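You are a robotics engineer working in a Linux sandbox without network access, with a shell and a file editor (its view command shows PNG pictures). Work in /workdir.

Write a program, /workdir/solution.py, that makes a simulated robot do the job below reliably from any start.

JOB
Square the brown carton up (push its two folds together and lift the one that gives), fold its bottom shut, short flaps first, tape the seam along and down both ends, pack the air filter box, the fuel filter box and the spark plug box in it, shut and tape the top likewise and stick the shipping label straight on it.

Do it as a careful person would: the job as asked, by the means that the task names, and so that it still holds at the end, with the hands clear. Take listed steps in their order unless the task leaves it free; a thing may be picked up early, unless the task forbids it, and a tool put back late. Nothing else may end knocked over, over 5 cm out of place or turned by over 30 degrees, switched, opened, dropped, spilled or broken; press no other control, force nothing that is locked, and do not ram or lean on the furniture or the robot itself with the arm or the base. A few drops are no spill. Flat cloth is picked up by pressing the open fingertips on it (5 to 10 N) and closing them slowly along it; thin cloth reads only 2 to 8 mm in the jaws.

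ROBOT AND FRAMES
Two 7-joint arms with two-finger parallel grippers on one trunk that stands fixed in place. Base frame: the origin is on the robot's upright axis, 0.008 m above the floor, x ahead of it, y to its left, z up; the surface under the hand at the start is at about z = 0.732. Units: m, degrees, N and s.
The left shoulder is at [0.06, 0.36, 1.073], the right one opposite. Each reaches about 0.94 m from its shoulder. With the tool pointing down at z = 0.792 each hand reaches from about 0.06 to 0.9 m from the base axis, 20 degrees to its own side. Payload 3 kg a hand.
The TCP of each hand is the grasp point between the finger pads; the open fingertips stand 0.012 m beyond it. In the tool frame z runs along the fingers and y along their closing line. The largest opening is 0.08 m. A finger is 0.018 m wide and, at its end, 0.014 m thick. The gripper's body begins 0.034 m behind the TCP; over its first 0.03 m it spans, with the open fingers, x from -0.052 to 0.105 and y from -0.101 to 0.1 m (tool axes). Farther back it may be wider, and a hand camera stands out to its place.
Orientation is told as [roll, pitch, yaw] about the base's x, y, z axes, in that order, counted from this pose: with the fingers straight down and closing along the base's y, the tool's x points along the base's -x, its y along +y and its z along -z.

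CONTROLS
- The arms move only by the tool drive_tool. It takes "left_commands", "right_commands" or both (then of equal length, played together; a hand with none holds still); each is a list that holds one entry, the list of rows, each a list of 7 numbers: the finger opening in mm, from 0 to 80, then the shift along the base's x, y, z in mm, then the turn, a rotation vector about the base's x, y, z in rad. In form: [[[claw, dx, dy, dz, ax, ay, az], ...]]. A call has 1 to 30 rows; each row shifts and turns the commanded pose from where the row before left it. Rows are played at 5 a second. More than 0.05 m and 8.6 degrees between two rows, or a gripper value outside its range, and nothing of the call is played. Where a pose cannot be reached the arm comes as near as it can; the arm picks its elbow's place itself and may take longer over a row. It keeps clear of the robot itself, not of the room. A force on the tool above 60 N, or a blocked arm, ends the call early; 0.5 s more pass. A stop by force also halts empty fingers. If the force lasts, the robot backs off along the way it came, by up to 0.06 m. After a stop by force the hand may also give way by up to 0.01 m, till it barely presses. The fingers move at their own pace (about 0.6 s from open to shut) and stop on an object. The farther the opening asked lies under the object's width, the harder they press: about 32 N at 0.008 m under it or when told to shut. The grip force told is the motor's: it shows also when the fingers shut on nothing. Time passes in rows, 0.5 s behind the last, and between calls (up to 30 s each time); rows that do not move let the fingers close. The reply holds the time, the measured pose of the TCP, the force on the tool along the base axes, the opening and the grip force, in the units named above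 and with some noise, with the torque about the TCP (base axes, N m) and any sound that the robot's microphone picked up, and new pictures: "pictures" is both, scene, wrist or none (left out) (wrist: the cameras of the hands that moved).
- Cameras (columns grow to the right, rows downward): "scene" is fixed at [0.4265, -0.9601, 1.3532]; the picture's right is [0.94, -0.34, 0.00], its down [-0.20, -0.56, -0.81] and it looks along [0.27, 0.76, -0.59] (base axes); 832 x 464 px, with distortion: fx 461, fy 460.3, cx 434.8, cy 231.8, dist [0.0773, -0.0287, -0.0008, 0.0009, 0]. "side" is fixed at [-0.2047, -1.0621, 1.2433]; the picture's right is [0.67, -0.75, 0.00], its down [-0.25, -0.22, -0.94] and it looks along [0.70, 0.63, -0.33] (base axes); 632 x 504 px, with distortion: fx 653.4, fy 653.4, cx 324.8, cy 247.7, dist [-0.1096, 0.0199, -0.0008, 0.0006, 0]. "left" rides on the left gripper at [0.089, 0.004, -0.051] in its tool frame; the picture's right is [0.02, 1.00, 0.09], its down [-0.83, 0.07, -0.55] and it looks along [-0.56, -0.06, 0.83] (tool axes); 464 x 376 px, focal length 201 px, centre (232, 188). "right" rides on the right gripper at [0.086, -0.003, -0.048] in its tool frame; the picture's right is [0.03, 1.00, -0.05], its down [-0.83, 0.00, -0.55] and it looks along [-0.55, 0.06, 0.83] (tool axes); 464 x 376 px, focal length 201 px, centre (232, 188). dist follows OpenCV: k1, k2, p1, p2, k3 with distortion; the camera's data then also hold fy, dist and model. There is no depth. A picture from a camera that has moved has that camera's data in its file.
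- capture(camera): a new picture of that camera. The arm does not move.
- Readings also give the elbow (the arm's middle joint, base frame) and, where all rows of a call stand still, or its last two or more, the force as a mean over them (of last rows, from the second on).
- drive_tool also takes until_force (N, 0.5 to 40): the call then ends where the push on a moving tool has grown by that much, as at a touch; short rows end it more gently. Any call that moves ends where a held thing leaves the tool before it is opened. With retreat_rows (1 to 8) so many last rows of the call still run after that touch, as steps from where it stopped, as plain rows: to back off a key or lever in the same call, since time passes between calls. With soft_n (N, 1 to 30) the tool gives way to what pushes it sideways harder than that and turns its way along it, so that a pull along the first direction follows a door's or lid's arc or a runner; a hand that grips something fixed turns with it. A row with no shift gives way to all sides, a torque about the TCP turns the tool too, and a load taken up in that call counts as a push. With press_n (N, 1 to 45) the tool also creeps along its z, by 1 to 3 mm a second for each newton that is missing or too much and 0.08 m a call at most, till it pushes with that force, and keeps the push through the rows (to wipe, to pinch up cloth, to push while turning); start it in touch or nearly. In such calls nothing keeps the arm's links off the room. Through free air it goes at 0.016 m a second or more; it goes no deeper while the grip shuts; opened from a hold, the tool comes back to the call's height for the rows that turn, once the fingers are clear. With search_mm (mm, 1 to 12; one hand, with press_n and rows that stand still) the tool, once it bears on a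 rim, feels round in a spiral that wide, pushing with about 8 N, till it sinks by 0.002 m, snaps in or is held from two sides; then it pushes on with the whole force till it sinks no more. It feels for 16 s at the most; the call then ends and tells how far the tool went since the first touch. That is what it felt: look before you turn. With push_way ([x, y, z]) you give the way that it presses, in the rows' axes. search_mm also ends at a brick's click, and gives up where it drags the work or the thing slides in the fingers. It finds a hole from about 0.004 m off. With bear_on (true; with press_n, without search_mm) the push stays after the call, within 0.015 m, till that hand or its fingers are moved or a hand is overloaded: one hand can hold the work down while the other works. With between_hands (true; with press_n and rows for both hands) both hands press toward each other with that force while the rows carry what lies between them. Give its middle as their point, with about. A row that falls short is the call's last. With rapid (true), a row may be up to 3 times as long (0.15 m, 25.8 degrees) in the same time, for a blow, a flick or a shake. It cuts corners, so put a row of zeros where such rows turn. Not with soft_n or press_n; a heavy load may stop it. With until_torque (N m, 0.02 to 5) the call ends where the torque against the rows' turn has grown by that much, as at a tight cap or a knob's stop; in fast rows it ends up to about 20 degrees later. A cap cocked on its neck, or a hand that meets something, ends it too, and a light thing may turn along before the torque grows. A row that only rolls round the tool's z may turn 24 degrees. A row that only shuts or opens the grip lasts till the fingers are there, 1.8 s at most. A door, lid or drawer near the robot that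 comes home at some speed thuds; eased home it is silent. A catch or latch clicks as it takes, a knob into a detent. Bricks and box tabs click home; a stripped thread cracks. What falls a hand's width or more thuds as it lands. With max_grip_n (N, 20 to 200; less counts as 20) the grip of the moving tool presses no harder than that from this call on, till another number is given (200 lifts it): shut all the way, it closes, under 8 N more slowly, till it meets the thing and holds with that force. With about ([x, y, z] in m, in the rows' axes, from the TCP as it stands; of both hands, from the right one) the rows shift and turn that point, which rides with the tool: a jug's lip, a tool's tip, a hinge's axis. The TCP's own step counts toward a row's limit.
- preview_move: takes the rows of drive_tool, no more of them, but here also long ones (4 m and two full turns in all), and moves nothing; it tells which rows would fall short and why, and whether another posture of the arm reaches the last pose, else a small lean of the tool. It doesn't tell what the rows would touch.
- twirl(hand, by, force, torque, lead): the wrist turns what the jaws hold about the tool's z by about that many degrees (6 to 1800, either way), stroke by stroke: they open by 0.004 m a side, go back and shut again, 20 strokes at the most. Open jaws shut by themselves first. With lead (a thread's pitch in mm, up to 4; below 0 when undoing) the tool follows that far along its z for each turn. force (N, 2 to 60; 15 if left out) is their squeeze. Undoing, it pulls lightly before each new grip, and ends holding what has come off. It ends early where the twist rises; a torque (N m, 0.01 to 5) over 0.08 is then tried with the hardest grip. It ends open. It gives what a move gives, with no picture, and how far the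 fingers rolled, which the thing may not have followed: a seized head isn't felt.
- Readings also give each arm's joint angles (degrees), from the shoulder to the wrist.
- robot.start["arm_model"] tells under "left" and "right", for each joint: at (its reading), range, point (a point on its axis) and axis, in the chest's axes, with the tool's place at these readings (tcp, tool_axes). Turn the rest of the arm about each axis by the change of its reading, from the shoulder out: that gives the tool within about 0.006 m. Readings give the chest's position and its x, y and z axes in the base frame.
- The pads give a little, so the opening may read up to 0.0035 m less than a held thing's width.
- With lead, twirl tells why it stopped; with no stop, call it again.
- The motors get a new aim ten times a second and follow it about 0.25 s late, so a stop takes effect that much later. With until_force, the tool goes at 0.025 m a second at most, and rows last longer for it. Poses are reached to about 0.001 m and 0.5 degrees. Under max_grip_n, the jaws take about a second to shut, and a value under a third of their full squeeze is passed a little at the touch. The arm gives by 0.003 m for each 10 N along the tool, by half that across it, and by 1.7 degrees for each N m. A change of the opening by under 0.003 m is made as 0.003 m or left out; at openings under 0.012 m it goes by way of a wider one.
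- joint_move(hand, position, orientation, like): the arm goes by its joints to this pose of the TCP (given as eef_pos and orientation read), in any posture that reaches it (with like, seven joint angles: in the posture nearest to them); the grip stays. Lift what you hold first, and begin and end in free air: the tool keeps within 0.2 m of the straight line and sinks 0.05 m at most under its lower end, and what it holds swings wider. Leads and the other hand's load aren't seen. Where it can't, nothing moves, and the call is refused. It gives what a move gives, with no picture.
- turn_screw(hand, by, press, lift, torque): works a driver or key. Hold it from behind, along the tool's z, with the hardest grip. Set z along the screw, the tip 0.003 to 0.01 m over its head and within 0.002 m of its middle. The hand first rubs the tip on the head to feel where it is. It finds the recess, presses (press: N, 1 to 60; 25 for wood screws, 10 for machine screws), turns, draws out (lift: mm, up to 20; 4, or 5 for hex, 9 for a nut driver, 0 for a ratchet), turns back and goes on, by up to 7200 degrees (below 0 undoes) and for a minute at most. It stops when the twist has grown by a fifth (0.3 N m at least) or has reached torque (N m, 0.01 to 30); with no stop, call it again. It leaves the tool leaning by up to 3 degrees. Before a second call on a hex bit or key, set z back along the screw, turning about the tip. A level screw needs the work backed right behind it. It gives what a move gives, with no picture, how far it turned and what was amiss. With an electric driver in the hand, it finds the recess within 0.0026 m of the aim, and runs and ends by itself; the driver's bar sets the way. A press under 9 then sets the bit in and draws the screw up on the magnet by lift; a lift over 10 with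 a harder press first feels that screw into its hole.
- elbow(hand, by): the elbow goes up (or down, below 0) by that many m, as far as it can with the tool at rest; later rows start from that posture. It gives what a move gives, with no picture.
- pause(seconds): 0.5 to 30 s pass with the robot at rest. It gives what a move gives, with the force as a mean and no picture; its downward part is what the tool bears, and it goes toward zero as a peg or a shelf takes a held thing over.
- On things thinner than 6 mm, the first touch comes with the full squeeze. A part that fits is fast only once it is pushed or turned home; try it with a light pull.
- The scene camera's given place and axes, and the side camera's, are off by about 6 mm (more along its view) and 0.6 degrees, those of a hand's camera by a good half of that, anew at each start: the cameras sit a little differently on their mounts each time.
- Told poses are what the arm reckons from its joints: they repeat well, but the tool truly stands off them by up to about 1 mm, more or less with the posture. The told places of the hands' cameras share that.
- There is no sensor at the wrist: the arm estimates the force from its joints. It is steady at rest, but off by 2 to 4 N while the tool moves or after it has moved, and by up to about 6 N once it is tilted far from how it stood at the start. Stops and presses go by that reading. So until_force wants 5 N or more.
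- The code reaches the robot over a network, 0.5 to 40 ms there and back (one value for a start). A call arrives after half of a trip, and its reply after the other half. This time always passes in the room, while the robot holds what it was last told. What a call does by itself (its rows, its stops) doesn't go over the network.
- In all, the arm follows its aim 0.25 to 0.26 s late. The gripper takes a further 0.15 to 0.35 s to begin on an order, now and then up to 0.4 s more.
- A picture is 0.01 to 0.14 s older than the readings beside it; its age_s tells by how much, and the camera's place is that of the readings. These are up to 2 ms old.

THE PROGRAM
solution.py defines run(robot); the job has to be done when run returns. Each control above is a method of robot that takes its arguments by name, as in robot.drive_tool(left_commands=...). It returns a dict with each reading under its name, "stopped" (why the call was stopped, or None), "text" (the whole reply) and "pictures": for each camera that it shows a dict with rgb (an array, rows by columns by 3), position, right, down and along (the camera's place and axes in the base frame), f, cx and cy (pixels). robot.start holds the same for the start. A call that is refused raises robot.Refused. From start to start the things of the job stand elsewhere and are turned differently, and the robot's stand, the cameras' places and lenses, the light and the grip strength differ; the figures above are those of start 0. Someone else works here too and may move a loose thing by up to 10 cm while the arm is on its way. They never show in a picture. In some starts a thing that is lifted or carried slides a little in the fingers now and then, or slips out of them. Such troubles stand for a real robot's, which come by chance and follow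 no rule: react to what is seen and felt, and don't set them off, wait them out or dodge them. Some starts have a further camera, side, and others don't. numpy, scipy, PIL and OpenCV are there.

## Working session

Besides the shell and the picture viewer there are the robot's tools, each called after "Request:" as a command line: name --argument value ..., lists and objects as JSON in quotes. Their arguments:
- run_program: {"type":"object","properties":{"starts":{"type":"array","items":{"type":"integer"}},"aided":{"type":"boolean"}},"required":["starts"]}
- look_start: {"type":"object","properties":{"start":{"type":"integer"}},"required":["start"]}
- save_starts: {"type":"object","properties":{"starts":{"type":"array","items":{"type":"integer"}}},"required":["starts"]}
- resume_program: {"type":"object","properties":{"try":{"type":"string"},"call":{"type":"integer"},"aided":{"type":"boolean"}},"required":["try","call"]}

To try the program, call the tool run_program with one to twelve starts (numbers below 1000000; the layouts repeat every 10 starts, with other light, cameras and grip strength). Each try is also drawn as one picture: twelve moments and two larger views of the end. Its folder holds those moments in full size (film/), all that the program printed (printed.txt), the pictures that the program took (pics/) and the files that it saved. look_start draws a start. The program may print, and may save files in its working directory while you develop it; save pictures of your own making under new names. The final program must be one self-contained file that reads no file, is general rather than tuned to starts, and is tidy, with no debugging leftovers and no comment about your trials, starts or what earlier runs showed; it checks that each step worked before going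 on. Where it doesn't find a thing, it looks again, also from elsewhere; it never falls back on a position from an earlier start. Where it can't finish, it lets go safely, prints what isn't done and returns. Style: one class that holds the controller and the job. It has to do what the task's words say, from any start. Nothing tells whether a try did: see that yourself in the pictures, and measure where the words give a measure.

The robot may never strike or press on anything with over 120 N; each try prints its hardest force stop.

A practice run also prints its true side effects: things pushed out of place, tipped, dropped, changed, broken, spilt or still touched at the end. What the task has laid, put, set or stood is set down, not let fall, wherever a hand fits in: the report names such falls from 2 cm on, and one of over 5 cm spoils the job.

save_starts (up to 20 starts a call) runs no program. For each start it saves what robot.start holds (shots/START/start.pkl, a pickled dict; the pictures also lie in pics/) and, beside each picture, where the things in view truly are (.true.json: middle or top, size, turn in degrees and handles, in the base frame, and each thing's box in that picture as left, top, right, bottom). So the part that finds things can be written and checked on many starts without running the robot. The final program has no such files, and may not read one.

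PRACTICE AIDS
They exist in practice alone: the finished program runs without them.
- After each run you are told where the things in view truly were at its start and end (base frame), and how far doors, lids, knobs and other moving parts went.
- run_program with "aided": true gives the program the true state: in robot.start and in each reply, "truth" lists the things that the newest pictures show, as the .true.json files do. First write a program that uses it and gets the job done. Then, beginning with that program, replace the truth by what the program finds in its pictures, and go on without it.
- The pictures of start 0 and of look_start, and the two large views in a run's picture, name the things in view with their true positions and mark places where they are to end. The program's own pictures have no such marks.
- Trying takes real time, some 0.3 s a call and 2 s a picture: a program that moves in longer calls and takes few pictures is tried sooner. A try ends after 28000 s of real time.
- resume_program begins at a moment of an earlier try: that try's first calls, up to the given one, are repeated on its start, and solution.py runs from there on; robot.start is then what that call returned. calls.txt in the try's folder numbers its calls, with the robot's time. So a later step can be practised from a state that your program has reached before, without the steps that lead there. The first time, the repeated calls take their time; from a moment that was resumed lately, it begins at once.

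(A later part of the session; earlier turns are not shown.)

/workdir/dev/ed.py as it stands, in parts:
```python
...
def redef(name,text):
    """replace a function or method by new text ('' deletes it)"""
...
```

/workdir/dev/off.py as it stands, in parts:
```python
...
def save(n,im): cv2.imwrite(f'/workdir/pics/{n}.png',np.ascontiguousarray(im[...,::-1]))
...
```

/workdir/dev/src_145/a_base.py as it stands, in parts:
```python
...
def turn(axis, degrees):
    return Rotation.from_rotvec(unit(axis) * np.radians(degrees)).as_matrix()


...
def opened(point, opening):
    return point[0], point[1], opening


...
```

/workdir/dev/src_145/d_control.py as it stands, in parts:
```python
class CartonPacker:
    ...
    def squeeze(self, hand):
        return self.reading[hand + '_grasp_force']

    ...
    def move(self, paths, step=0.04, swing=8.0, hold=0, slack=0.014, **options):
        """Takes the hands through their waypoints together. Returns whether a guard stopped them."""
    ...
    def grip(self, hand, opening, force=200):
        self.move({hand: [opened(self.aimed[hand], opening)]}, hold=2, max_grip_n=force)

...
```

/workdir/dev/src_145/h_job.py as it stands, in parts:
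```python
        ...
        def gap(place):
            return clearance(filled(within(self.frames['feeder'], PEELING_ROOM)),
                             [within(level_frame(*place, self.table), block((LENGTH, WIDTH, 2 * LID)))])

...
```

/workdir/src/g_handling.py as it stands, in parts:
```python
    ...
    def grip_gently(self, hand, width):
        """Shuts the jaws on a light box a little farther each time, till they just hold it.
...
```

Request:
resume_program --try "146_start200" --call 64

```text
start 200: the program ran to its end; ended at 505 s after 244 calls; force stops 0; side effects: air filter box is still touched; picture: runs/150_start200/film.png
truly, at the start (base frame, m): brown carton middle [0.66, -0.335, 0.734], turned -97.0 degrees; air filter box middle [0.63, -0.12, 0.751], turned -107.0 degrees; brown carton inside top [0.615, -0.33, 0.81], turned -97.0 degrees; fuel filter box middle [0.738, -0.162, 0.751], turned 170.0 degrees; spark plug box middle [0.693, 0.0, 0.745], turned 77.0 degrees; shipping label middle [0.796, -0.023, 0.807], turned -119.0 degrees; brown carton front bottom flap middle [0.571, -0.324, 0.734], turned to 0.0 degrees (shut 90.0, open 0.0); brown carton back bottom flap middle [0.553, -0.473, 0.743], turned to 0.0 degrees (shut 90.0, open 0.0); brown carton left bottom flap middle [0.58, -0.29, 0.74], turned to 0.0 degrees (shut 90.0, open 0.0); brown carton right bottom flap middle [0.552, -0.508, 0.736], turned to -0.0 degrees (shut 90.0, open 0.0); brown carton left wall middle [0.664, -0.301, 0.74], turned to 2.0 degrees (shut 90.0, open 0.0); brown carton back wall middle [0.641, -0.484, 0.743], turned to 178.0 degrees (shut 90.0, open 0.0); label feeder middle [0.819, -0.035, 0.769], turned -119.0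 degrees; brown carton right wall middle [0.636, -0.519, 0.736], turned to 2.0 degrees (shut 90.0, open 0.0); brown carton left top flap middle [0.748, -0.311, 0.74], turned to 0.0 degrees (shut 90.0, open 0.0); brown carton front top flap middle [0.748, -0.347, 0.734], turned to 0.0 degrees (shut 90.0, open 0.0)
truly, at the end (base frame, m): brown carton middle [0.66, -0.335, 0.734], turned -97.0 degrees; air filter box middle [0.626, -0.129, 0.751], turned -107.0 degrees; brown carton inside top [0.615, -0.33, 0.81], turned -97.0 degrees; fuel filter box middle [0.738, -0.162, 0.751], turned 170.0 degrees; spark plug box middle [0.693, 0.0, 0.745], turned 77.0 degrees; shipping label middle [0.796, -0.023, 0.807], turned -119.0 degrees; brown carton left bottom flap middle [0.58, -0.29, 0.74], turned to 0.0 degrees (shut 90.0, open 0.0); brown carton left wall middle [0.664, -0.301, 0.74], turned to 2.0 degrees (shut 90.0, open 0.0); label feeder middle [0.819, -0.035, 0.769], turned -119.0 degrees; brown carton front bottom flap middle [0.571, -0.324, 0.734], turned to 0.0 degrees (shut 90.0, open 0.0); brown carton left top flap middle [0.748, -0.311, 0.74], turned to 0.0 degrees (shut 90.0, open 0.0); brown carton front top flap middle [0.748, -0.347, 0.734], turned to 0.0 degrees (shut 90.0, open 0.0); brown carton back bottom flap middle [0.553, -0.473, 0.743], turned to 0.0 degrees (shut 90.0, open 0.0); brown carton back wall middle [0.641, -0.484, 0.743], turned to 178.0 degrees (shut 90.0, open 0.0); brown carton right bottom flap middle [0.552, -0.508, 0.736], turned to -0.0 degrees (shut 90.0, open 0.0); brown carton right wall middle [0.636, -0.519, 0.736], turned to 2.0 degrees (shut 90.0, open 0.0)
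truly, parts that move: brown carton front bottom flap turns from 90 (shut) to 0 (open) degrees: 0 at the start, 0 to 0 on the way, 0 at the end; brown carton back bottom flap turns from 90 (shut) to 0 (open) degrees: 0 at the start, 0 to 0 on the way, 0 at the end; brown carton left bottom flap turns from 90 (shut) to 0 (open) degrees: 0 at the start, 0 to 0 on the way, 0 at the end; brown carton right bottom flap turns from 90 (shut) to 0 (open) degrees: -0 at the start, -0 to -0 on the way, -0 at the end; brown carton left wall turns from 90 (shut) to 0 (open) degrees: 2 at the start, 2 to 2 on the way, 2 at the end; brown carton back wall turns from 90 (shut) to 0 (open) degrees: 178 at the start, 178 to 178 on the way, 178 at the end; brown carton right wall turns from 90 (shut) to 0 (open) degrees: 2 at the start, 2 to 2 on the way, 2 at the end; brown carton left top flap turns from 90 (shut) to 0 (open) degrees: 0 at the start, 0 to 0 on the way, 0 at the end
50.0:50.8/1.7 49.8:50.6/2.4 4 then 2.0  
49.8:51.3/0.1 50.3:50.8/1.9 4 then 1.9  
49.8:50.6/1.4 49.8:50.6/1.6 4 then 2.4  
50.1:50.8/1.8 49.8:50.6/2.1 3 then 1.9  
50.0:50.8/2.1 49.7:50.6/1.9 4 then 2.0  
49.7:50.6/2.1s 49.7:50.6/2.4 5 then 2.4  
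50.0:50.8/1.8 49.8:50.6/2.3 4 then 2.6  
49.7:50.6/2.2 49.7:50.6/2.4 7 then 1.7  
50.0:50.8/2.2 49.8:50.6/2.1 4 then 2.1  
50.2:50.8/1.9 49.7:50.6/1.7 4 then 2.0  
50.0:50.8/1.9 49.7:50.6/2.1 4 then 2.4  
50.1:50.8/1.9 49.9:50.6/1.6 3 then 2.4  
50.2:50.8/2.2 49.7:50.6/2.2 4 then 2.0  
50.1:50.8/2.0 49.8:50.6/1.9 3 then 2.3  
49.7:50.6/2.2 49.7:50.6/2.0 5 then 2.2  
49.8:50.6/2.1 49.8:50.6/2.4 4 then 1.6  
50.2:50.8/1.9 49.7:50.6/2.2 4 then 1.5  
50.0:50.8/1.7 49.8:50.6/2.3 4 then 1.7  
50.0:50.8/2.1 49.8:50.6/2.1 3 then 2.4  
49.8:50.6/1.9 49.8:50.6/2.1 4 then 2.9  
49.9:50.8/1.7 49.8:50.6/1.8 3 then 1.9  
49.8:50.6/2.4 49.8:50.6/1.7 4 then 2.0  
49.8:50.6/2.2 49.7:50.6/2.6 5 then 2.4  
50.0:50.8/1.6 49.8:50.6/2.1 5 then 1.7
```

```bash
cd /workdir && python3 - <<'EOF'
exec(open('dev/ed.py').read())
redef('grip_gently', '''    def grip_gently(self, hand, width):
        """Shuts the jaws on a light box a little farther each time, till they just hold it.

        They go by whole millimetres from where they stand, and leave a small change out. So an order that is
        eased off as they arrive lets them rest on the box without pressing on.
        """
        point, reached, holds = self.aimed[hand], 1.02 * width + 1.2, 0
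        for count in range(20):
            self.grip(hand, width + 6)
            target = 1000 * self.gap(hand) - round(1000 * self.gap(hand) - reached + 1)
            closing = [(point[0], point[1] @ turn(Y, 0.6 * row), target) for row in range(1, 3 if count < 12 else 4)]
            self.move({hand: [*closing, opened(point, min(reached, target + 1.3) + 0.05)]}, hold=3)
            reached, holds = 1000 * self.gap(hand), holds + (self.squeeze(hand) > 1.5)
            if holds == 2 or self.squeeze(hand) > 3:
                return
''')
EOF
sed -n 8,32p src/g_handling.py; grep -n "def " src/h_job.py
```

```text
        self.nudge(hand, 0.001 * unit(way), hold=1)
        return self.pose(hand)[0]

    def grip_gently(self, hand, width):
        """Shuts the jaws on a light box a little farther each time, till they just hold it.

        They go by whole millimetres from where they stand, and leave a small change out. So an order that is
        eased off as they arrive lets them rest on the box without pressing on.
        """
        point, reached, holds = self.aimed[hand], 1.02 * width + 1.2, 0
        for count in range(20):
            self.grip(hand, width + 6)
            target = 1000 * self.gap(hand) - round(1000 * self.gap(hand) - reached + 1)
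            closing = [(point[0], point[1] @ turn(Y, 0.6 * row), target) for row in range(1, 3 if count < 12 else 4)]
            self.move({hand: [*closing, opened(point, min(reached, target + 1.3) + 0.05)]}, hold=3)
            reached, holds = 1000 * self.gap(hand), holds + (self.squeeze(hand) > 1.5)
            if holds == 2 or self.squeeze(hand) > 3:
                return

    def reach_for(self, name, choose):
        """Sets the open fingers round a thing, by the grip that choose() gives for it as it lies. Returns the hand and the grip."""
        doubted, confirmed = None, False
        for _ in range(8):
            hand, grip = choose()
            planned, stance = within(self.frames[name], grip), self.stances[name]
4:    def survey(self):
22:    def clear_work_area(self):
27:    def make_room(self):
31:    def slide_carton(self):
49:    def square_up(self):
77:    def clamp_carton(self, axis, half, begin, rolls, height, goal, end):
92:    def stand_on_flaps(self):
102:    def carry_carton(self, goal, angle):
107:        def pinch(share, rise, opening):
124:    def shift_carton(self, goal):
130:    def bring_carton(self, goal):
140:    def turn_lengthwise(self):
146:    def work_flaps(self, make_paths, *legs, dwell=0):
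156:    def spread_long_flaps(self):
169:    def fold_short_flaps(self):
185:    def fold_long_flaps(self):
196:    def view_carton(self, hand, eye, target, body=None):
201:    def gun_path(self, *stages):
203:        def point(x, rise, slope, twist=0):
208:    def lid_path(self, *stages):
211:    def fetch_gun(self):
226:    def press_roller(self, *stage):
233:    def press_on_end(self, x, rise, slope):
247:    def press_on_lid(self, x):
257:    def lay_tape(self):
276:    def tape_far_end(self):
289:    def tape_near_end(self):
301:    def lay_gun_down(self, frame):
312:    def tape_shows(self):
326:    def tape_seam(self):
333:    def turn_over(self):
347:    def in_carton_frame(self, name):
350:    def packing_path(self, name, hand, grip):
356:    def stowed(self, name):
363:    def spread_fingers(self, hand, path):
369:    def pack(self, name):
370:        def bias(hand, grip, _):
400:    def label_place(self):
403:    def clear_feeder(self):
405:        def gap(place):
417:    def peel_label(self):
419:        def cost(choice):
442:    def pinning_pose(self, hand, place):
451:    def stick_label(self):
470:    def press_label(self):
485:    def tidy_up(self):
490:    def steps(self):
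513:    def run(self):
524:def run(robot):
```

```bash
cd /workdir && sed -n '/def spread/,$p' src/h_job.py
```

```text
    def spread_long_flaps(self):
        """Bends the long flaps outward, so that the hands get in between them."""
        self.bring_carton(self.work_place)
        angle, *flaps = self.forms['carton']
        if max(flaps[::2]) > -35:
            inside = -0.014 - FLAP * sin(max(*flaps[::2], 0))
            self.work_flaps(long_flap_paths, [(inside, 0.095, 20), (inside, 0.05, 20)] + [pulling_out(a) for a in range(0, 91, 10)],
                            [pulling_out(a) for a in range(80, 29, -10)] + [(0.03, 0.13, 20)], dwell=20)
            self.note('carton', self.frames['carton'], [angle, -50, flaps[1], -50, flaps[3]])
            self.find('carton')
            if max(self.forms['carton'][1::2]) > -35:
                raise RuntimeError('a long flap has not stayed out')

    def fold_short_flaps(self):
        """Bends the short flaps far enough in for them to spring back to level."""
        self.find('carton')
        self.spread_long_flaps()
        if self.middle == ON_FLAPS and self.forms['carton'][0] < 89.5:
            self.turn_lengthwise()
        angle, *flaps = self.forms['carton']
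        first = min(*flaps[1::2], 60)
        fold = [(a, np.interp(a, (0, 90), (0.05, 0.03)), 0) for a in np.linspace(first, 155, 17)]
        self.work_flaps(short_flap_paths, [(first, 0.1, 0.01), (first, 0.05, 0.01)] + fold,
                        [(a, 0.03, 0) for a in range(145, 69, -10)] + [(20, 0.1, 0)], dwell=30)
        self.note('carton', self.frames['carton'], [angle, flaps[0], 90, flaps[2], 90])
        self.find('carton')
        if min(self.forms['carton'][2::2]) < 78:
            raise RuntimeError('a short flap has not stayed down')

    def fold_long_flaps(self):
        self.bring_carton(self.work_place)
        angle, *flaps = self.forms['carton']
        fold = [pushing_in(a) for a in np.linspace(min(flaps[::2]) - 12, 98, 16)]
        self.work_flaps(long_flap_paths, [(fold[0][0] + 0.03, 0.09, 45), (fold[0][0] + 0.02, *fold[0][1:])] + fold,
                        [pushing_in(a) for a in range(90, 29, -10)] + [(0.05, 0.12, 30)], dwell=25)
        self.note('carton', self.frames['carton'], [angle, 50, 90, 50, 90])
        self.find('carton')
        if min(self.forms['carton'][1::2]) < 38:
            raise RuntimeError('a long flap has not stayed in')

    def view_carton(self, hand, eye, target, body=None):
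        """A view whose places are told from the middle of the lid."""
        origin, axes = shifted(self.frames['carton'], (self.middle + LID) * Z)
        return self.view_from(hand, origin + axes @ eye, origin + axes @ target, None if body is None else axes @ body)

    def gun_path(self, *stages):
        """A stage's twist about the fingers presses the roller on: the gun stays as it is, while the arm or the jaws give."""
        def point(x, rise, slope, twist=0):
            return within(within(gun_at(self.middle, x, rise, slope), self.held['right'][1]), (0 * X, turn(Z, twist), 0))

        return placed(self.frames['carton'], {'right': [point(*stage) for stage in stages]})

    def lid_path(self, *stages):
        return placed(self.frames['carton'], {'left': [on_lid(self.middle, *stage) for stage in stages]})

    def fetch_gun(self):
        """Brings the gun over the carton's far end, with the elbow high so that the wrist stays clear of its stops."""
        self.clear_away('gun')
        self.bring_carton(self.work_place)
        self.gun_rest = self.frames['gun']
        self.take('gun', lambda: self.best_grip('gun', lambda hand, grip, reluctance: np.inf if reluctance else 0))
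        self.travel('right', self.gun_path((0.15, 0.075, 90), (0.15, -0.05, 96), (-0.05, 0, 40), (-0.122, -0.045, 40))['right'])
        with contextlib.suppress(RuntimeError):
            self.call('elbow', hand='right', by=0.2)
        self.zero_aim('right')
        self.find('carton', [self.view_carton('left', eye, -0.06 * Z) for eye in ((-0.12, 0.2, 0.16), (-0.24, 0.02, 0.15))])
        if apart(self.frames['carton'], self.work_place) > 0.035:
            raise RuntimeError('the carton has been moved')
        self.check_gun_grip(self.view_carton('left', (-0.1, 0.01, 0.2), (0.15, 0, 0.11), Z))

    def press_roller(self, *stage):
        """Aims the gun at a stage, and returns how far the arm gives at the roller, in the carton's axes."""
        self.move(self.gun_path(stage), step=0.004, swing=1.5, hold=1)
        reached, aimed = (within(within(pose, inverse(self.held['right'][1])), (GUN_ROLLER, np.eye(3)))[0]
                          for pose in (self.pose('right'), self.aimed['right']))
        return (reached - aimed) @ self.frames['carton'][1]

    def press_on_end(self, x, rise, slope):
        """Twists the roller against an end wall till the tape is heard and the arm has given a little more. Returns the twist."""
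        self.heard, since = '', []
        for twist in np.sign(x) * np.r_[1:5, 6:27:2]:
            give = np.sign(x) * self.press_roller(x, rise, slope, twist)[0]
            if 'rip' in self.heard:
                since.append(give)
                if give > since[0] + 0.0015 or len(since) > 2:
                    break
        if not since:
            self.press_roller(1.2 * x, rise, slope)
            raise RuntimeError('the tape has not taken hold')
        return twist

    def press_on_lid(self, x):
        """Lowers the roller till it bears on the lid, which tells how far the gun has slid in the fingers."""
        self.zero_aim('right')
        for rise in ROLLER_RADIUS - np.arange(-0.005, 0.02, 0.003):
            give = self.press_roller(x, rise, 90)[2]
            if give > 0.002:
                self.held['right'] = 'gun', shifted(self.held['right'][1], (ROLLER_RADIUS - rise - give) * X)
                return
        raise RuntimeError('the roller has not met the lid')

    def lay_tape(self):
        """Draws tape up the far end, along the seam and down the near end, while the left hand holds the flaps down."""
        self.travel('left', self.lid_path((-0.08, 0, 0.05))['left'])
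        self.move(self.lid_path((-0.08, 0, -0.0127)), step=0.008, hold=1)
        self.note('carton', self.frames['carton'], [self.forms['carton'][0], 90, 90, 90, 90])
        self.confirm_carton()
        self.tape_far_end()
        self.press_on_lid(0.101)
        down = ROLLER_RADIUS - 0.004
        self.move(self.gun_path((0.099, down, 90), (0.07, down, 96), (0.017, down, 96)), step=0.005)
        self.move(self.lid_path((-0.08, 0, 0.04), (-0.08, 0.2, 0.05)), step=0.015)
        self.move(self.gun_path(*np.linspace((0.017, down, 96), (-0.053, down - 0.003, 40), 25)))
        self.travel('left', self.lid_path((0.04, 0.17, 0.055, 26))['left'])
        self.move(self.lid_path((0.04, 0.05, 0.025, 26)))
        self.move(self.lid_path((0.04, 0.05, -0.011, 26)), step=0.005, hold=1)
        self.move(self.gun_path((-0.117, down - 0.003, 40)), step=0.004)
        self.tape_near_end()
        self.move(self.lid_path((0.04, 0.05, 0.04, 26), (0, 0.25, 0.06, 26)), step=0.02)

    def tape_far_end(self):
        """Rolls up the far end, again and harder if the tape is not heard, and lifts the roller over its edge."""
        self.move(self.gun_path((0.152, 0.025, 90), (0.147, -TAPE_END, 85)))
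        twist = self.press_on_end(TAPE_REACH, -TAPE_END, 85)
        for twist in (twist, twist + 2, twist + 4):
            self.heard = ''
            self.move(self.gun_path((TAPE_REACH, -0.002, 85, twist)), step=0.005)
            if 'rip' in self.heard:
                break
            self.move(self.gun_path(*((TAPE_REACH, -TAPE_END, 85, twist + more) for more in range(3))), step=0.005)
        self.move(self.gun_path((TAPE_REACH, 0.006, 85, 2), (TAPE_REACH, 0.02, 86), (TAPE_REACH - 0.008, 0.025, 88), (0.101, 0.025, 90)),
                  step=0.005, swing=3)

    def tape_near_end(self):
        """Goes round the near edge, rolls down that end and tips the gun there till its blade cuts the tape."""
        x = 0.002 - TAPE_REACH
        self.move(self.gun_path((x - 0.004, 0.009, 40), (x - 0.013, 0.005, 40), (x - 0.013, -0.006, 40)), step=0.004)
        twist = self.press_on_end(x, -0.011, 40)
        lift = 0.0013 * min(-twist, 6)
        self.move(self.gun_path((x, 0.004 - TAPE_END - lift, 40, twist)), step=0.004)
        for slope in range(48, 73, 6):
            if not self.heard.endswith('snap'):
                self.move(self.gun_path((x, 0.003 - TAPE_END, slope)), swing=2, hold=2)
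        self.move(self.gun_path((x - 0.036, -0.045, 60)), step=0.005, swing=4)

    def lay_gun_down(self, frame):
        if self.held:
            self.put('right', frame)
        else:
            self.find('gun')
        for _ in range(3):
            if self.stances['gun'] or self.handiness('gun', self.frames['gun']) > IMPOSSIBLE:
                self.park('gun')
            if apart(self.frames['gun'], frame) > 0.03:
                self.relocate('gun', frame)

    def tape_shows(self):
        """Whether the long flaps lie shut and a strip stands out from the card along the seam and down both ends."""
        views = [self.view_carton(hand, (-0.2 * SIDE[hand], 0, 0.11), -0.08 * SIDE[hand] * X) for hand in HANDS]
        self.find('carton', views)
        origin, axes = shifted(self.frames['carton'], (self.middle + LID) * Z)
        for line in [np.linspace(-0.1 * X, 0.1 * X, 21)] + [np.linspace((x, 0, -0.012), (x, 0, -0.04), 8) for x in (-ON_END, ON_END)]:
            points, shows = origin + (line[:, None] + np.outer((-0.04, -0.01, 0.01, 0.04), Y)) @ axes.T, False
            for view in views if line[0, 2] == 0 else [views[int(line[0, 0] > 0)]]:
                tone = sample(cv2.blur(view['tones'], (5, 3)), project(view, points))
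                shows |= np.linalg.norm(tone[:, [1, 2]] - tone[:, [0, 3]], axis=-1).min(1) > 0.05
            if shows.mean() < 0.7:
                return False
        return min(self.forms['carton'][1::2]) > 80

    def tape_seam(self):
        self.attempt(self.fetch_gun)
        self.lay_tape()
        self.attempt(self.lay_gun_down, self.gun_rest)
        if not self.tape_shows():
            raise RuntimeError('the tape does not lie as it should')

    def turn_over(self):
        self.find('carton')
        if self.middle == ON_FLAPS:
            self.bring_carton(self.work_place)
        angle = self.forms['carton'][0]
        for stance, (begin, roll, height, end), middle, form in (
                (ON_FLAPS, (ON_FLAPS * Z, 45, 0.185, ON_END * Z), ON_END, [angle, 90, 90, 90, 90]),
                (ON_END, (ON_END * Z - 0.035 * X, 62, 0.16, (LID + 0.035) * Z), LID, [180 - angle, 0, 0, 0, 0])):
            if self.middle == stance:
                self.clamp_carton(-Y, ON_SIDE, begin, (roll, roll - 90), height, self.work_place, end)
                self.middle = middle
                self.note('carton', self.work_place, form)
                self.find('carton')

    def in_carton_frame(self, name):
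        return (corners(self.boxes[name][0]) - self.frames['carton'][0]) @ self.frames['carton'][1]

    def packing_path(self, name, hand, grip):
        under = self.boxes['air filter box'][0][2][2] * 2 if name == 'fuel filter box' else 0.005
        facing = (PACKING_OFFSET - abs(grip[0][0])) * X, turn(Z, 180 * (grip[1][0, 0] < 0))
        return [within(within(self.frames['carton'], pose), within(facing, opened(grip, self.aimed[hand][2])))
                for pose in packing_poses(name, hand, 2 * CARD + under)]

    def stowed(self, name):
        """Whether a box lies in the carton, under its rim, clear of the short flaps' swing and of the next box's place."""
        x, _, z = self.in_carton_frame(name).T
        depth = LID + SHORT_CREASE - z
        return (self.in_carton(self.frames[name][0]) and depth.min() > 0 and np.hypot(END_WALL - np.abs(x), depth).min() > FLAP - 0.012
                and (name != 'spark plug box' or x.max() < -0.028))

    def spread_fingers(self, hand, path):
        """Makes room at the end of a path into the carton by opening the empty fingers there."""
        if not self.move({hand: [opened(point, 0) for point in path]}, step=0.01, until_force=9):
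            self.move({hand: [opened(path[-1], opening) for opening in (*range(14, 71, 7), 50)]})
        self.move({hand: [opened(path[1], 50), opened(path[0], 80)]}, step=0.015)

    def pack(self, name):
        def bias(hand, grip, _):
            fits = abs(grip[1][2, 2] + cos(PACKING_LEAN)) < 0.01
            return easiest(hand, self.packing_path(name, hand, grip))[1].max() if fits else np.inf

        self.find('carton')
        self.find(name)
        if self.stowed(name) and self.handiness(name, self.frames[name]) > IMPOSSIBLE:
            return
        if self.stances[name] or not self.in_carton(self.frames[name][0]):
            self.park(name, 1.5)
        self.bring_carton(self.work_place)
        hand = self.take(name, lambda: self.best_grip(name, bias))
        grip = self.held[hand][1]
        self.travel(hand, self.packing_path(name, hand, grip))
        self.find('carton', [self.picture(hand)])
        path = self.packing_path(name, hand, grip)
        self.travel(hand, path)
        if self.move({hand: path}, step=0.01, swing=3, until_force=9) and apart(self.aimed[hand], path[-1]) > 0.012:
            raise RuntimeError(f'the {name} met something on its way in')
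        self.let_go(hand, 2000 * self.boxes[name][0][2][1] + 11)
        self.note(name, self.resting(name, place_of(within(self.aimed[hand], inverse(grip)))))
        self.move({hand: [opened(shifted(point, 0.025 * Z), self.aimed[hand][2]) for point in path[:0:-1]]}, step=0.01, swing=4)
        self.move({hand: [opened(path[0], 80)]})
        self.find(name, [self.picture(hand)])
        if name == 'spark plug box' and -0.032 < self.in_carton_frame(name)[:, 0].max() < -0.009:
            self.spread_fingers(hand, self.packing_path('air filter box', hand, grip))
            self.find(name, [self.picture(hand)])
        if not self.stowed(name):
            raise RuntimeError(f'the {name} does not lie well in the carton')

    def label_place(self):
        return within(self.frames['carton'], LABEL_PLACE)

    def clear_feeder(self):
        """Sets the shut carton aside if it stands where a hand has to go under the label."""
        def gap(place):
            return clearance(filled(within(self.frames['feeder'], PEELING_ROOM)),
                             [within(level_frame(*place, self.table), block((LENGTH, WIDTH, 2 * LID)))])

        self.find('feeder')
        for _ in range(4):
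            now = place_of(self.frames['carton'])
            if gap(now) < 0.015:
                goal = self.best_place_for(labelling_work(), [now + y * Y for y in np.arange(-0.2, 0.21, 0.04)],
                                           lambda place: np.linalg.norm((place - now) / (0.5, 0.5, 30)) + (max(0.04 - gap(place), 0) / 0.015) ** 2)
                self.shift_carton(goal)

    def peel_label(self):
        """Takes the label off its feeder by its free end."""
        def cost(choice):
            hand, way = choice
            return max(self.grip_costs([(hand, point, 0) for point in path], frame, self.obstacles(name)).max() for name, frame, path in (
                ('feeder', self.frames['feeder'], peeling_path(way)), ('carton', self.label_place(), laying_path(way)))) - 0.15 * way * SIDE[hand]

        for _ in range(4):
            hand, way = min(itertools.product(HANDS, (1, -1)), key=cost)
            top = self.frames['feeder'][0] + FEEDER[2] * Z
            self.find('feeder', [self.view_from(hand, top + 0.2 * Z - 0.08 * X, top)])
            planned = self.frames['feeder']
            self.travel(hand, [within(planned, point) for point in peeling_path(way)])
            self.find('feeder', [self.picture(hand)])
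            if apart(planned, self.frames['feeder']) < 0.008:
                break
        path = [within(self.frames['feeder'], point) for point in peeling_path(way)]
        if self.move({hand: path[:3]}, until_force=10):
            raise RuntimeError('the fingers met the feeder')
        self.grip(hand, 0, 20)
        self.move({hand: path[3:]}, step=0.006)
        if self.fit('feeder', [self.picture(hand)], place_of(self.frames['feeder']))[0] > 0.7:
            raise RuntimeError('the label is still on its feeder')
        self.held[hand] = 'label', label_grip(0.01 - LABEL[0] / 2, 0, 32, 0, way)

    def pinning_pose(self, hand, place):
        """The pose on the label's far end that leaves the other arm the most room to draw back."""
        pins = pinning_grips(hand)
        holder = arm_spheres(OTHER[hand], self.joints(OTHER[hand])[None])[0, :-4]
        holder = np.vstack([holder, holder - np.r_[0.08 * place[1][:, 0], 0]])
        joints = easiest(hand, [within(place, pin) for _, pin, _ in pins])[0]
        near = np.maximum(0.08 - separation(arm_spheres(hand, joints)[:, :-4], holder), 0)
        return within(place, pins[np.argmin(self.grip_costs(pins, place, self.obstacles('carton')) + (near / 0.04) ** 2)][1])

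    def stick_label(self):
        """Lays the label on the lid, where the other hand pins it while the fingers are peeled off its glue."""
        for hand, (_, grip) in list(self.held.items()):
            other, laying = OTHER[hand], laying_path(np.sign(grip[1][1, 0]))
            self.travel(hand, [within(self.label_place(), point) for point in laying])
            self.find('carton', [self.view_carton(other, (0, -0.22 * SIDE[hand], 0.2), 0 * X)])
            place = self.label_place()
            self.move({hand: [within(place, point) for point in laying]}, step=0.005)
            pin = self.pinning_pose(other, place)
            over = shifted(pin, 0.045 * Z)
            self.travel(other, [shifted(over, 0.1 * SIDE[other] * Y), over, pin])
            self.move({other: [over]})
            self.move({other: [shifted(pin, -0.004 * Z)]}, step=0.004, hold=1)
            self.let_go(hand, 16)
            self.nudge(hand, place[1] @ [-0.06, 0, 0], step=0.003)
            self.nudge(hand, place[1] @ [-0.08, 0, 0.05], step=0.01, slack=0.1)
            self.move({other: [over]}, step=0.005)
        self.note('label', self.label_place())

    def press_label(self):
        hand = 'left' if self.frames['label'][0][1] > 0 else 'right'
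        self.retire(OTHER[hand])
        presses = [within(self.frames['label'], (x * X + (TIP + rise) * Z, TOOL_DOWN, 36)) for x in (0.04, 0, -0.04) for rise in (0.04, -0.007, 0.02)]
        self.travel(hand, presses)
        for i in range(0, len(presses), 3):
            self.move({hand: presses[i:i + 2]}, step=0.006, hold=3)
            self.move({hand: presses[i + 2:i + 3]}, step=0.006)
        views = [self.view_carton(hand, (0, 0.03 * SIDE[hand], 0.24), 0 * X)]
        self.find('carton', views)
        if not self.locate('label', views) or not self.in_carton(self.frames['label'][0]):
            raise RuntimeError('the label does not show on the lid')
        if abs(wrap(place_of(self.frames['label'])[2] - place_of(self.frames['carton'])[2])) > 8:
            self.flaws.append('sticking the label on straight')

    def tidy_up(self):
        self.lay_gun_down(self.homes['gun'])
        for hand in HANDS:
            self.retire(hand)

    def steps(self):
        return [('finding the things', self.survey),
                ('making room', self.make_room),
                ('drawing the carton near', self.slide_carton),
                ('checking the cameras', self.calibrate_cameras),
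                ('squaring the carton up', self.square_up),
                ('standing it bottom up', self.stand_on_flaps),
                ('turning it lengthwise', self.turn_lengthwise),
                ('folding the short bottom flaps', self.fold_short_flaps),
                ('folding the long bottom flaps', self.fold_long_flaps),
                ('taping the bottom', self.tape_seam),
                ('turning the carton over', self.turn_over),
                ('opening its top', self.spread_long_flaps),
                *[('packing the ' + name, self.pack, name) for name in GOODS],
                ('folding the short top flaps', self.fold_short_flaps),
                ('folding the long top flaps', self.fold_long_flaps),
                ('taping the top', self.tape_seam),
                ('making way to the label', self.clear_feeder),
                ('peeling the label off', self.peel_label),
                ('sticking it on', self.stick_label),
                ('pressing it down', self.press_label),
                ('putting the tape gun back', self.tidy_up)]

    def run(self):
        steps = self.steps()
        for i, (_, *step) in enumerate(steps):
            try:
                self.attempt(*step)
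            except RuntimeError:
                self.flaws += [name for name, *_ in steps[i:]]
                break
        print('Not done: ' + ', '.join(self.flaws) if self.flaws else 'The carton is packed, taped and labelled.')


def run(robot):
    CartonPacker(robot).run()
```

```bash
cd /workdir && cat runs/146_start200/printed.txt; ls runs/146_start200; ls runs/146_start200/pics | grep png | tail -40 | tr '\n' ' '; tail -5 runs/146_start200/calls.txt
```

```text
pack: the air filter box does not lie well in the carton
pack: the air filter box cannot be got at
pack: the air filter box cannot be got at
pack: the air filter box cannot be got at
Not done: packing the air filter box, packing the fuel filter box, folding the short top flaps, folding the long top flaps, taping the top, making way to the label, peeling the label off, sticking it on, pressing it down, putting the tape gun back
calls.txt
film
film.png
pics
printed.txt
solution.py
500_left.png 505_right.png 509_left.png 510_right.png 515_left.png 517_right.png 519_left.png 521_right.png 524_left.png 526_right.png 529_right.png 532_right.png 542_right.png 548_right.png 551_left.png 554_right.png 556_left.png 558_right.png 560_left.png 563_left.png 593_left.png 599_left.png 603_left.png 605_right.png 607_left.png 609_right.png 611_left.png 614_right.png 618_left.png 622_right.png 624_left.png 626_right.png 628_left.png 631_right.png 635_left.png 638_right.png 640_left.png 642_right.png 644_left.png 647_right.png 593 1177.3 s joint_move
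594 1179.8 s joint_move
595 1179.8 s capture
596 1183.2 s drive_tool
597 1184.7 s drive_tool
```

```bash
cd /workdir && cat src/e_seeing.py
```

```text
    # ------------------------------------------------------------ seeing

    def picture(self, hand):
        picture = self.call('capture', camera=hand)['pictures'][hand]
        return self.developed(dict(picture, hand=hand, told=camera_pose(picture), tool=self.pose(hand),
                                   gap=self.gap(hand), other=self.joints(OTHER[hand])))

    def developed(self, view):
        """The view with what is known of its camera's place and colours applied."""
        hand = view['hand']
        gain, offset = self.balance.get(hand, (1, 0))
        view = dict(view, camera=corrected(view['told'], self.camera_error[hand]), smooth=view['rgb'].astype(np.float32),
                    tones=(tones(view['rgb']) * gain + offset).astype(np.float32))
        return dict(view, free=unhidden(view, arm_spheres(OTHER[hand], view['other'][None])[0]))

    def view_from(self, hand, eye, target, body=None):
        """A view of a target from as near to a place as the arm gets, with the hand on the given side of its camera."""
        home = unit((SHOULDER[hand] - eye) * LEVEL)
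        if body is None:
            body = home if unit(target - eye)[2] < -0.9 else (target - eye) * LEVEL
        poses = []
        for place in eye + np.arange(0, 0.4, 0.02)[:, None] * home:
            camera = aim(target - place, np.cross(body, target - place)) @ turn(X, -11)
            poses.append(opened(within((place, camera), inverse(self.mount[hand])), 80))
        joints, strain = easiest(hand, poses)
        tight = np.array([max(0.02 - clearance(spheres, self.obstacles()), 0) for spheres in arm_spheres(hand, joints)])
        self.travel(hand, [poses[np.argmin(strain + (tight / 0.01) ** 2 + 0.15 * np.arange(len(poses)))]])
        return self.picture(hand)

    def balance_colours(self, views):
        """Scales each camera's tones so that the table and the card read the same in both."""
        places = GRID[(np.abs(GRID[..., 0] - 0.77) < 0.17) & (np.abs(GRID[..., 1] + 0.27) < 0.55)][::5] + self.table * Z
        for hand in HANDS:
            values = np.vstack([sample(tones(view['rgb']), pixels)[sample(view['free'], pixels) > 0.99]
                                for view in views if view['hand'] == hand for pixels in [project(view, places)]])
            table = np.median(values[values[:, 0] < np.percentile(values[:, 0], 45)], axis=0)
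            warm = values[values[:, 0] > table[0] + 0.5]
            card = np.median(warm[warm[:, 0] >= np.percentile(warm[:, 0], 25)], axis=0) if len(warm) > 50 else table + 0.95 * X
            gain = np.array([0.95 / (card[0] - table[0])] * 2 + [1])
            middle = np.r_[(table + card)[:2] / 2, table[2]]
            self.balance[hand] = gain, [0.14, 0.06, 0] - gain * middle
        return [self.developed(view) for view in views]

    def find_table_edges(self, views):
        """The front, left and right edges, each as (inward normal, offset)."""
        chart = footprints(views, 'table', [self.table])
        chart[footprints(views, 'card', [self.table]) > 0] = 0

        def edge(yaw, cells):
            normal = turn(Z, yaw) @ X
            depth = np.round(GRID[cells] @ normal / CELL).astype(int)
            behind = np.cumsum(np.bincount(depth - depth.min(), chart[cells])[::-1])[::-1]
            return behind.max(), yaw, normal, (depth.min() + behind.argmax()) * CELL

        middle = (GRID[..., 0] < 0.85) & (np.abs(GRID[..., 1] + 0.25) < 0.45)
        _, yaw, normal, offset = max((edge(yaw, middle) for yaw in np.arange(-30, 30.1, 0.5)), key=lambda e: e[0])
        strip = np.abs(GRID @ normal - offset - 0.17) < 0.15
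        self.table_edges = [(normal, offset), edge(yaw - 90, strip & (GRID[..., 1] > -0.2))[2:],
                            edge(yaw + 90, strip & (GRID[..., 1] < -0.2))[2:]]

    def inset(self, points):
        """How far inside the table's edges the points lie."""
        return np.min([points @ normal - offset for normal, offset in self.table_edges], axis=0)

    def model(self, name, form):
        """The colour of a thing, the parts of it that have that colour, and the room that it takes.

        The form of a box is its scale, that of the carton the angle of its walls and its upper flaps.
        A thing's stance is 0 while it lies flat; that of a box is 1 on its edge and 2 on its end.
        """
        if name == 'feeder':
            return 'white', [WAITING_LABEL], [WAITING_LABEL, FEEDER_BODY]
        if name == 'label':
            return 'white', [LABEL_SHEET], [HANGING_LABEL]
        if name == 'board':
            return 'pale', [BOARD_FACE], [BOARD_FACE]
        if name == 'gun' and self.stances[name]:
            pose = gun_lying(*GUN_STANCES[self.stances[name]])
            return 'any', *[[within(pose, part) for part in parts] for parts in ([GUN_HANDLE, *GUN_TAPE, *GUN_PLATE], GUN_BODY)]
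        if name == 'gun':
            return 'red', GUN_RED_PARTS, GUN_BODY
        if name in GOODS:
            box = block((GOODS[name] * form[0])[[[0, 1, 2], [0, 2, 1], [1, 2, 0]][self.stances[name]]])
            return name, [box], [box]
        panels = standing_carton(self.middle, form[0], form[1:]) if self.middle else lying_carton(form[0])
        return 'card', panels, panels

    def note(self, name, frame, form=None):
        """Keeps a thing's place in mind; what lies in the carton goes along with it."""
        if name == 'carton' and self.middle == LID:
            for inside in [other for other in GOODS if self.in_carton(self.frames[other][0])]:
                self.note(inside, within(frame, within(inverse(self.frames[name]), self.frames[inside])))
        self.frames[name] = frame
        self.forms[name] = np.array(self.forms[name] if form is None else form, float)
        self.boxes[name] = [within(frame, box) for box in self.model(name, self.forms[name])[2]]

    def search(self, name, views):
        """The rough x, y and yaw of a thing anywhere on the table, and how clearly it shows."""
        on_table = (self.inset(GRID) > -0.02) & (GRID @ self.table_edges[0][0] - self.table_edges[0][1] < 0.7)
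        colour, parts, _ = self.model(name, self.forms[name])

        def chart(colour, *heights):
            return footprints(views, colour, self.table + np.array(heights))

        if name == 'feeder':
            white, dark = chart('white', FEEDER[2]), chart('dark', FEEDER[2])
            rim = [block((0.1, 0.016, 0), LABEL_OVERHANG, y) for y in (-0.05, 0.05)]
            return best_place(lambda yaw: on_table * (mean_under(white, stencil(parts, yaw))
                                                      + mean_under(dark, stencil(rim, yaw))) / 2, np.arange(-90, 90, 6))
        if name == 'board':
            pale, table = chart('pale', 0), chart('table', 0)
            foot, before = ([block((0.02, 0.42, 0), x)] for x in (0.01, -0.01))
            beside = [block((0.02, 0.03, 0), 0.01, y) for y in (-0.23, 0.23)]
            return best_place(lambda yaw: on_table * (2 * mean_under(pale, stencil(foot, yaw)) + sum(
                mean_under(table, stencil(zone, yaw)) for zone in (before, beside))) / 4, np.arange(-45, 46, 2))
        if name == 'gun' and self.stances[name]:
            red, tape = chart('red', parts[0][0][2] + 0.008), chart('tape', 0.056)
            handle, bare_roll = [block((0.12, 0.026, 0))], [block((0.06, 0.025, 0), 0.13, 2.1 * parts[1][0][1])]
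            return best_place(lambda yaw: on_table * np.minimum(stands_out(red, handle, yaw), mean_under(tape, stencil(bare_roll, yaw))),
                              np.arange(-180, 180, 5))
        if name == 'gun':
            shows, yaws = chart(colour, 0.048), np.arange(-180, 180, 5)
        else:
            points = np.vstack([corners(box) for box in parts])
            if name == 'carton' and self.middle:
                points = points[points[:, 2] < self.middle + LID]
                points[:, :2] = np.clip(points[:, :2], [-END_WALL, -SIDE_WALL], [END_WALL, SIDE_WALL])
            shows, yaws = chart(colour, 0.003, points[:, 2].max()), np.arange(-180, 0, 4 if name == 'carton' else 7.5)
            parts = [block(np.ptp(points, axis=0), *(points.min(0) + points.max(0))[:2] / 2)]
        return best_place(lambda yaw: on_table * stands_out(shows, parts, yaw), yaws)

    def in_carton(self, place):
        return self.middle == LID and (np.abs((place[:2] - self.frames['carton'][0][:2]) @ self.frames['carton'][1][:2, :2]) < [END_WALL, SIDE_WALL]).all()

    def resting(self, name, place):
        """The frame of a thing that lies at an x, y and yaw: on the table, on the lid, in the carton or on a box in it."""
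        level = self.table
        if name == 'label' and self.in_carton(place):
            level += 2 * LID
        elif name in GOODS and self.in_carton(place):
            under = [box for other in list(GOODS)[:list(GOODS).index(name)] for box in self.boxes[other]
                     if clearance(np.r_[place[:2], box[0][2], 0], [box]) < 0]
            level = max([level + 2 * CARD] + [middle[2] + half[2] for middle, _, half in under])
        return level_frame(*place, level)

    def shape(self, name, values):
        frame = self.resting(name, values[:3])
        return [within(frame, box) for box in self.model(name, values[3:3 + len(self.forms[name])])[1]]

    def fit(self, name, views, place, form=None):
        """The share of a thing's outline that the views show near a place, its stance, and the place and form that fit."""
        form = form or self.forms[name]
        freedom = [5, 20, 20, 20, 20] if name not in GOODS else [0.002] if name in self.homes else [0.05]
        spread = [0.02, 0.02, 10, *freedom[:len(form)]]
        reaches = (12, 7, 4, 3) if self.camera_error['left'].any() else (12, 8, 6)
        values, share = fit_outline(views, lambda values: self.shape(name, values), self.model(name, form)[0], [*place, *form], spread, reaches)
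        if name in GOODS:
            share *= abs(values[3] - 1) < 0.18
        if name == 'gun':
            roll = np.vstack([corners((middle, axes, 0.7 * half)) for middle, axes, half in self.shape(name, values)[1:9]])
            seen, alike = np.sum([[sample(image, project(view, roll)).sum() for image in (view['free'], view['free'] * likeness(view, 'any'))]
                                  for view in views], axis=0)
            share *= 1.25 * (seen > 0) if self.stances[name] else alike > 0.8 * seen
        return share, self.stances[name], values

    def likely_forms(self, name):
        """A thing's last form; long flaps that were held shut may have sprung up since."""
        form = list(self.forms[name])
        return [form, [form[0], 55, 90, 55, 90]] if name == 'carton' and min(form[1:], default=0) > 70 else [form]

    def locate(self, name, views):
        """Fits a thing to the views: as it lay last, or else as it shows best. Returns whether it was found."""
        last, stance = self.frames.get(name), self.stances[name]
        if name in GOODS:
            screens = [box for other in ('carton', 'feeder', *GOODS) if other != name for box in self.boxes.get(other, ())]
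            views = [dict(view, screens=screens) for view in views]
        fits = [self.fit(name, views, place_of(last)) if last else (0, stance, None)]
        for self.stances[name] in STANCES.get(name, [0]) if fits[0][0] < 0.8 else ():
            place, score = self.search(name, views)
            if last and name in ('carton', 'label', *GOODS):
                place[2] = wrap(place[2], place_of(last)[2], 180)
            if score > 0.2:
                fits += [self.fit(name, views, place, form) for form in self.likely_forms(name)]
        share, found, values = max(fits, key=lambda fit: fit[0] + 0.05 * (fit is fits[0]) + 0.05 * (fit[1] == stance))
        self.stances[name] = found if share > 0.5 else stance
        if share > 0.5:
            self.note(name, self.resting(name, values[:3]), values[3:])
        return share > 0.5

    def has_moved(self, name, view):
        """Whether a thing between the open fingers shows better some way along its length than where it was."""
        colour, parts, _ = self.model(name, self.forms[name])
        pixels = np.argwhere(view['free'])[::11, ::-1]
        votes = sample(cv2.morphologyEx(likeness(view, colour), cv2.MORPH_CLOSE, np.ones((9, 9), np.uint8)), pixels) - 0.5
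        return abs(max(np.arange(-0.1, 0.101, 0.004), key=lambda x: votes @ covered(
            view, pixels, [within(self.frames[name], shifted(part, x * X)) for part in parts]))) > 0.01

    def check_gun_grip(self, view):
        """Sees how the gun truly lies between the fingers, where it can slide and swing."""
        grip = self.held['right'][1]
        matt = dict(view, tones=cv2.morphologyEx(view['tones'], cv2.MORPH_CLOSE, np.ones((9, 1), np.uint8)))

        def slipped(values):
            return grip[0] + [values[0], 0, values[1]], turn(Y, values[2]) @ grip[1], grip[2]

        def shape(values):
            return [within(within(self.pose('right'), inverse(slipped(values))), part) for part in GUN_TAPE]

        fits = [fit_outline([matt], shape, 'tape', [slide, 0, swing], [0.01, 0.002, 8])
                for slide in (0, -0.015, 0.015, -0.03) for swing in (0, -6, -12, 6)]
        values, share = max(fits, key=lambda fit: fit[1] - 3 * abs(fit[0][0]))
        if share < 0.4:
            raise RuntimeError('the gun does not show in the hand')
        self.held['right'] = 'gun', slipped(values)
        if apart(slipped(values), gun_grip()) > 0.024:
            raise RuntimeError('the gun has slid in the fingers')

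    def overview(self, shift=0.0, ahead=0.2):
        """Views of the whole table from above."""
        eyes = [(hand, np.array([0.7 - abs(shift), y + shift, 1.16]))
                for hand, y in (('right', -0.66), ('left', 0.0), ('left', 0.3), ('right', -0.33))]
        return [self.view_from(hand, eye, eye + ahead * X - Z) for hand, eye in eyes]

    def flanking_views(self, name):
        """A view of a thing's last place from either side."""
        middle = np.mean([box[0] for box in self.boxes[name]], axis=0)
        return [self.view_from(hand, middle + [-0.12, 0.22 * SIDE[hand], 0.25], middle) for hand in HANDS]

    def further_views(self, name):
        """Sets of views for a search: round a thing's last place, into the open carton, and over the whole table."""
        if name in self.frames:
            yield self.flanking_views(name)
        if name in GOODS and self.middle == LID:
            yield [self.view_carton(hand, (-0.02, 0.04 * SIDE[hand], 0.2), -0.1 * Z) for hand in HANDS]
        yield self.overview(0.04, 0.45)
        yield self.overview(-0.1)

    def find(self, name, views=None):
        if not (views and self.locate(name, views) or any(self.locate(name, more) for more in self.further_views(name))):
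            raise RuntimeError(f'the {name} is not to be found')

    def find_all(self, views):
        self.find_table_edges(views)
        for name in THINGS:
            self.stances[name] = 0
            self.find(name, views)

    def confirm_carton(self):
        """Checks from where the hands stand that the carton has not been moved while they were on their way."""
        share, _, values = self.fit('carton', [self.picture(hand) for hand in HANDS], place_of(self.frames['carton']))
        if share < 0.3 or apart(self.resting('carton', values[:3]), self.frames['carton']) > 0.015:
            self.find('carton')
            raise RuntimeError('the carton is not where it was')

    def calibrate_cameras(self):
        """Finds how the cameras truly sit on the hands, from views of the flat carton."""
        frame, views = self.frames['carton'], []
        for hand in HANDS:
            end = frame[0] + frame[1] @ X * (WIDTH / 2 - 0.1 * SIDE[hand])
            for eye, body in (((-0.03, 0, 0.34), (-1, 0.3, 0)), ((-0.08, 0.04, 0.2), (1, 0, 0)), ((-0.02, 0.15, 0.15), (0, -1, 0))):
                mirror = np.array([1, SIDE[hand], 1])
                views.append(self.view_from(hand, end + eye * mirror, end, body * mirror))

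        def camera(view, values):
            return corrected(view['told'], values[4:].reshape(2, 6)[HANDS.index(view['hand'])])

        self.find('carton', views[3:4])
        values, share = fit_outline(views, lambda values: self.shape('carton', values), 'card',
                                       [*place_of(self.frames['carton']), FLAT_ANGLE, *np.zeros(12)],
                                       [0.02, 0.02, 5, 0.5] + ([0.005] * 3 + [0.007] * 3) * 2, (28, 16, 9, 5, 3, 3), camera)
        if share < 0.6:
            raise RuntimeError('the views of the carton do not agree')
        self.camera_error = dict(zip(HANDS, values[4:].reshape(2, 6)))
        self.note('carton', level_frame(*values[:3], self.table), values[3:4])
```

```bash
cd /workdir && python3 - <<'EOF'
from PIL import Image
ims=[Image.open(f'runs/146_start200/pics/{n}.png').resize((696,564)) for n in ('593_left','599_left','603_left','605_right')]
o=Image.new('RGB',(1392,1128))
for i,m in enumerate(ims): o.paste(m,(i%2*696,i//2*564))
o.save('pics/o.png')
EOF
```

```text
(no output)
```

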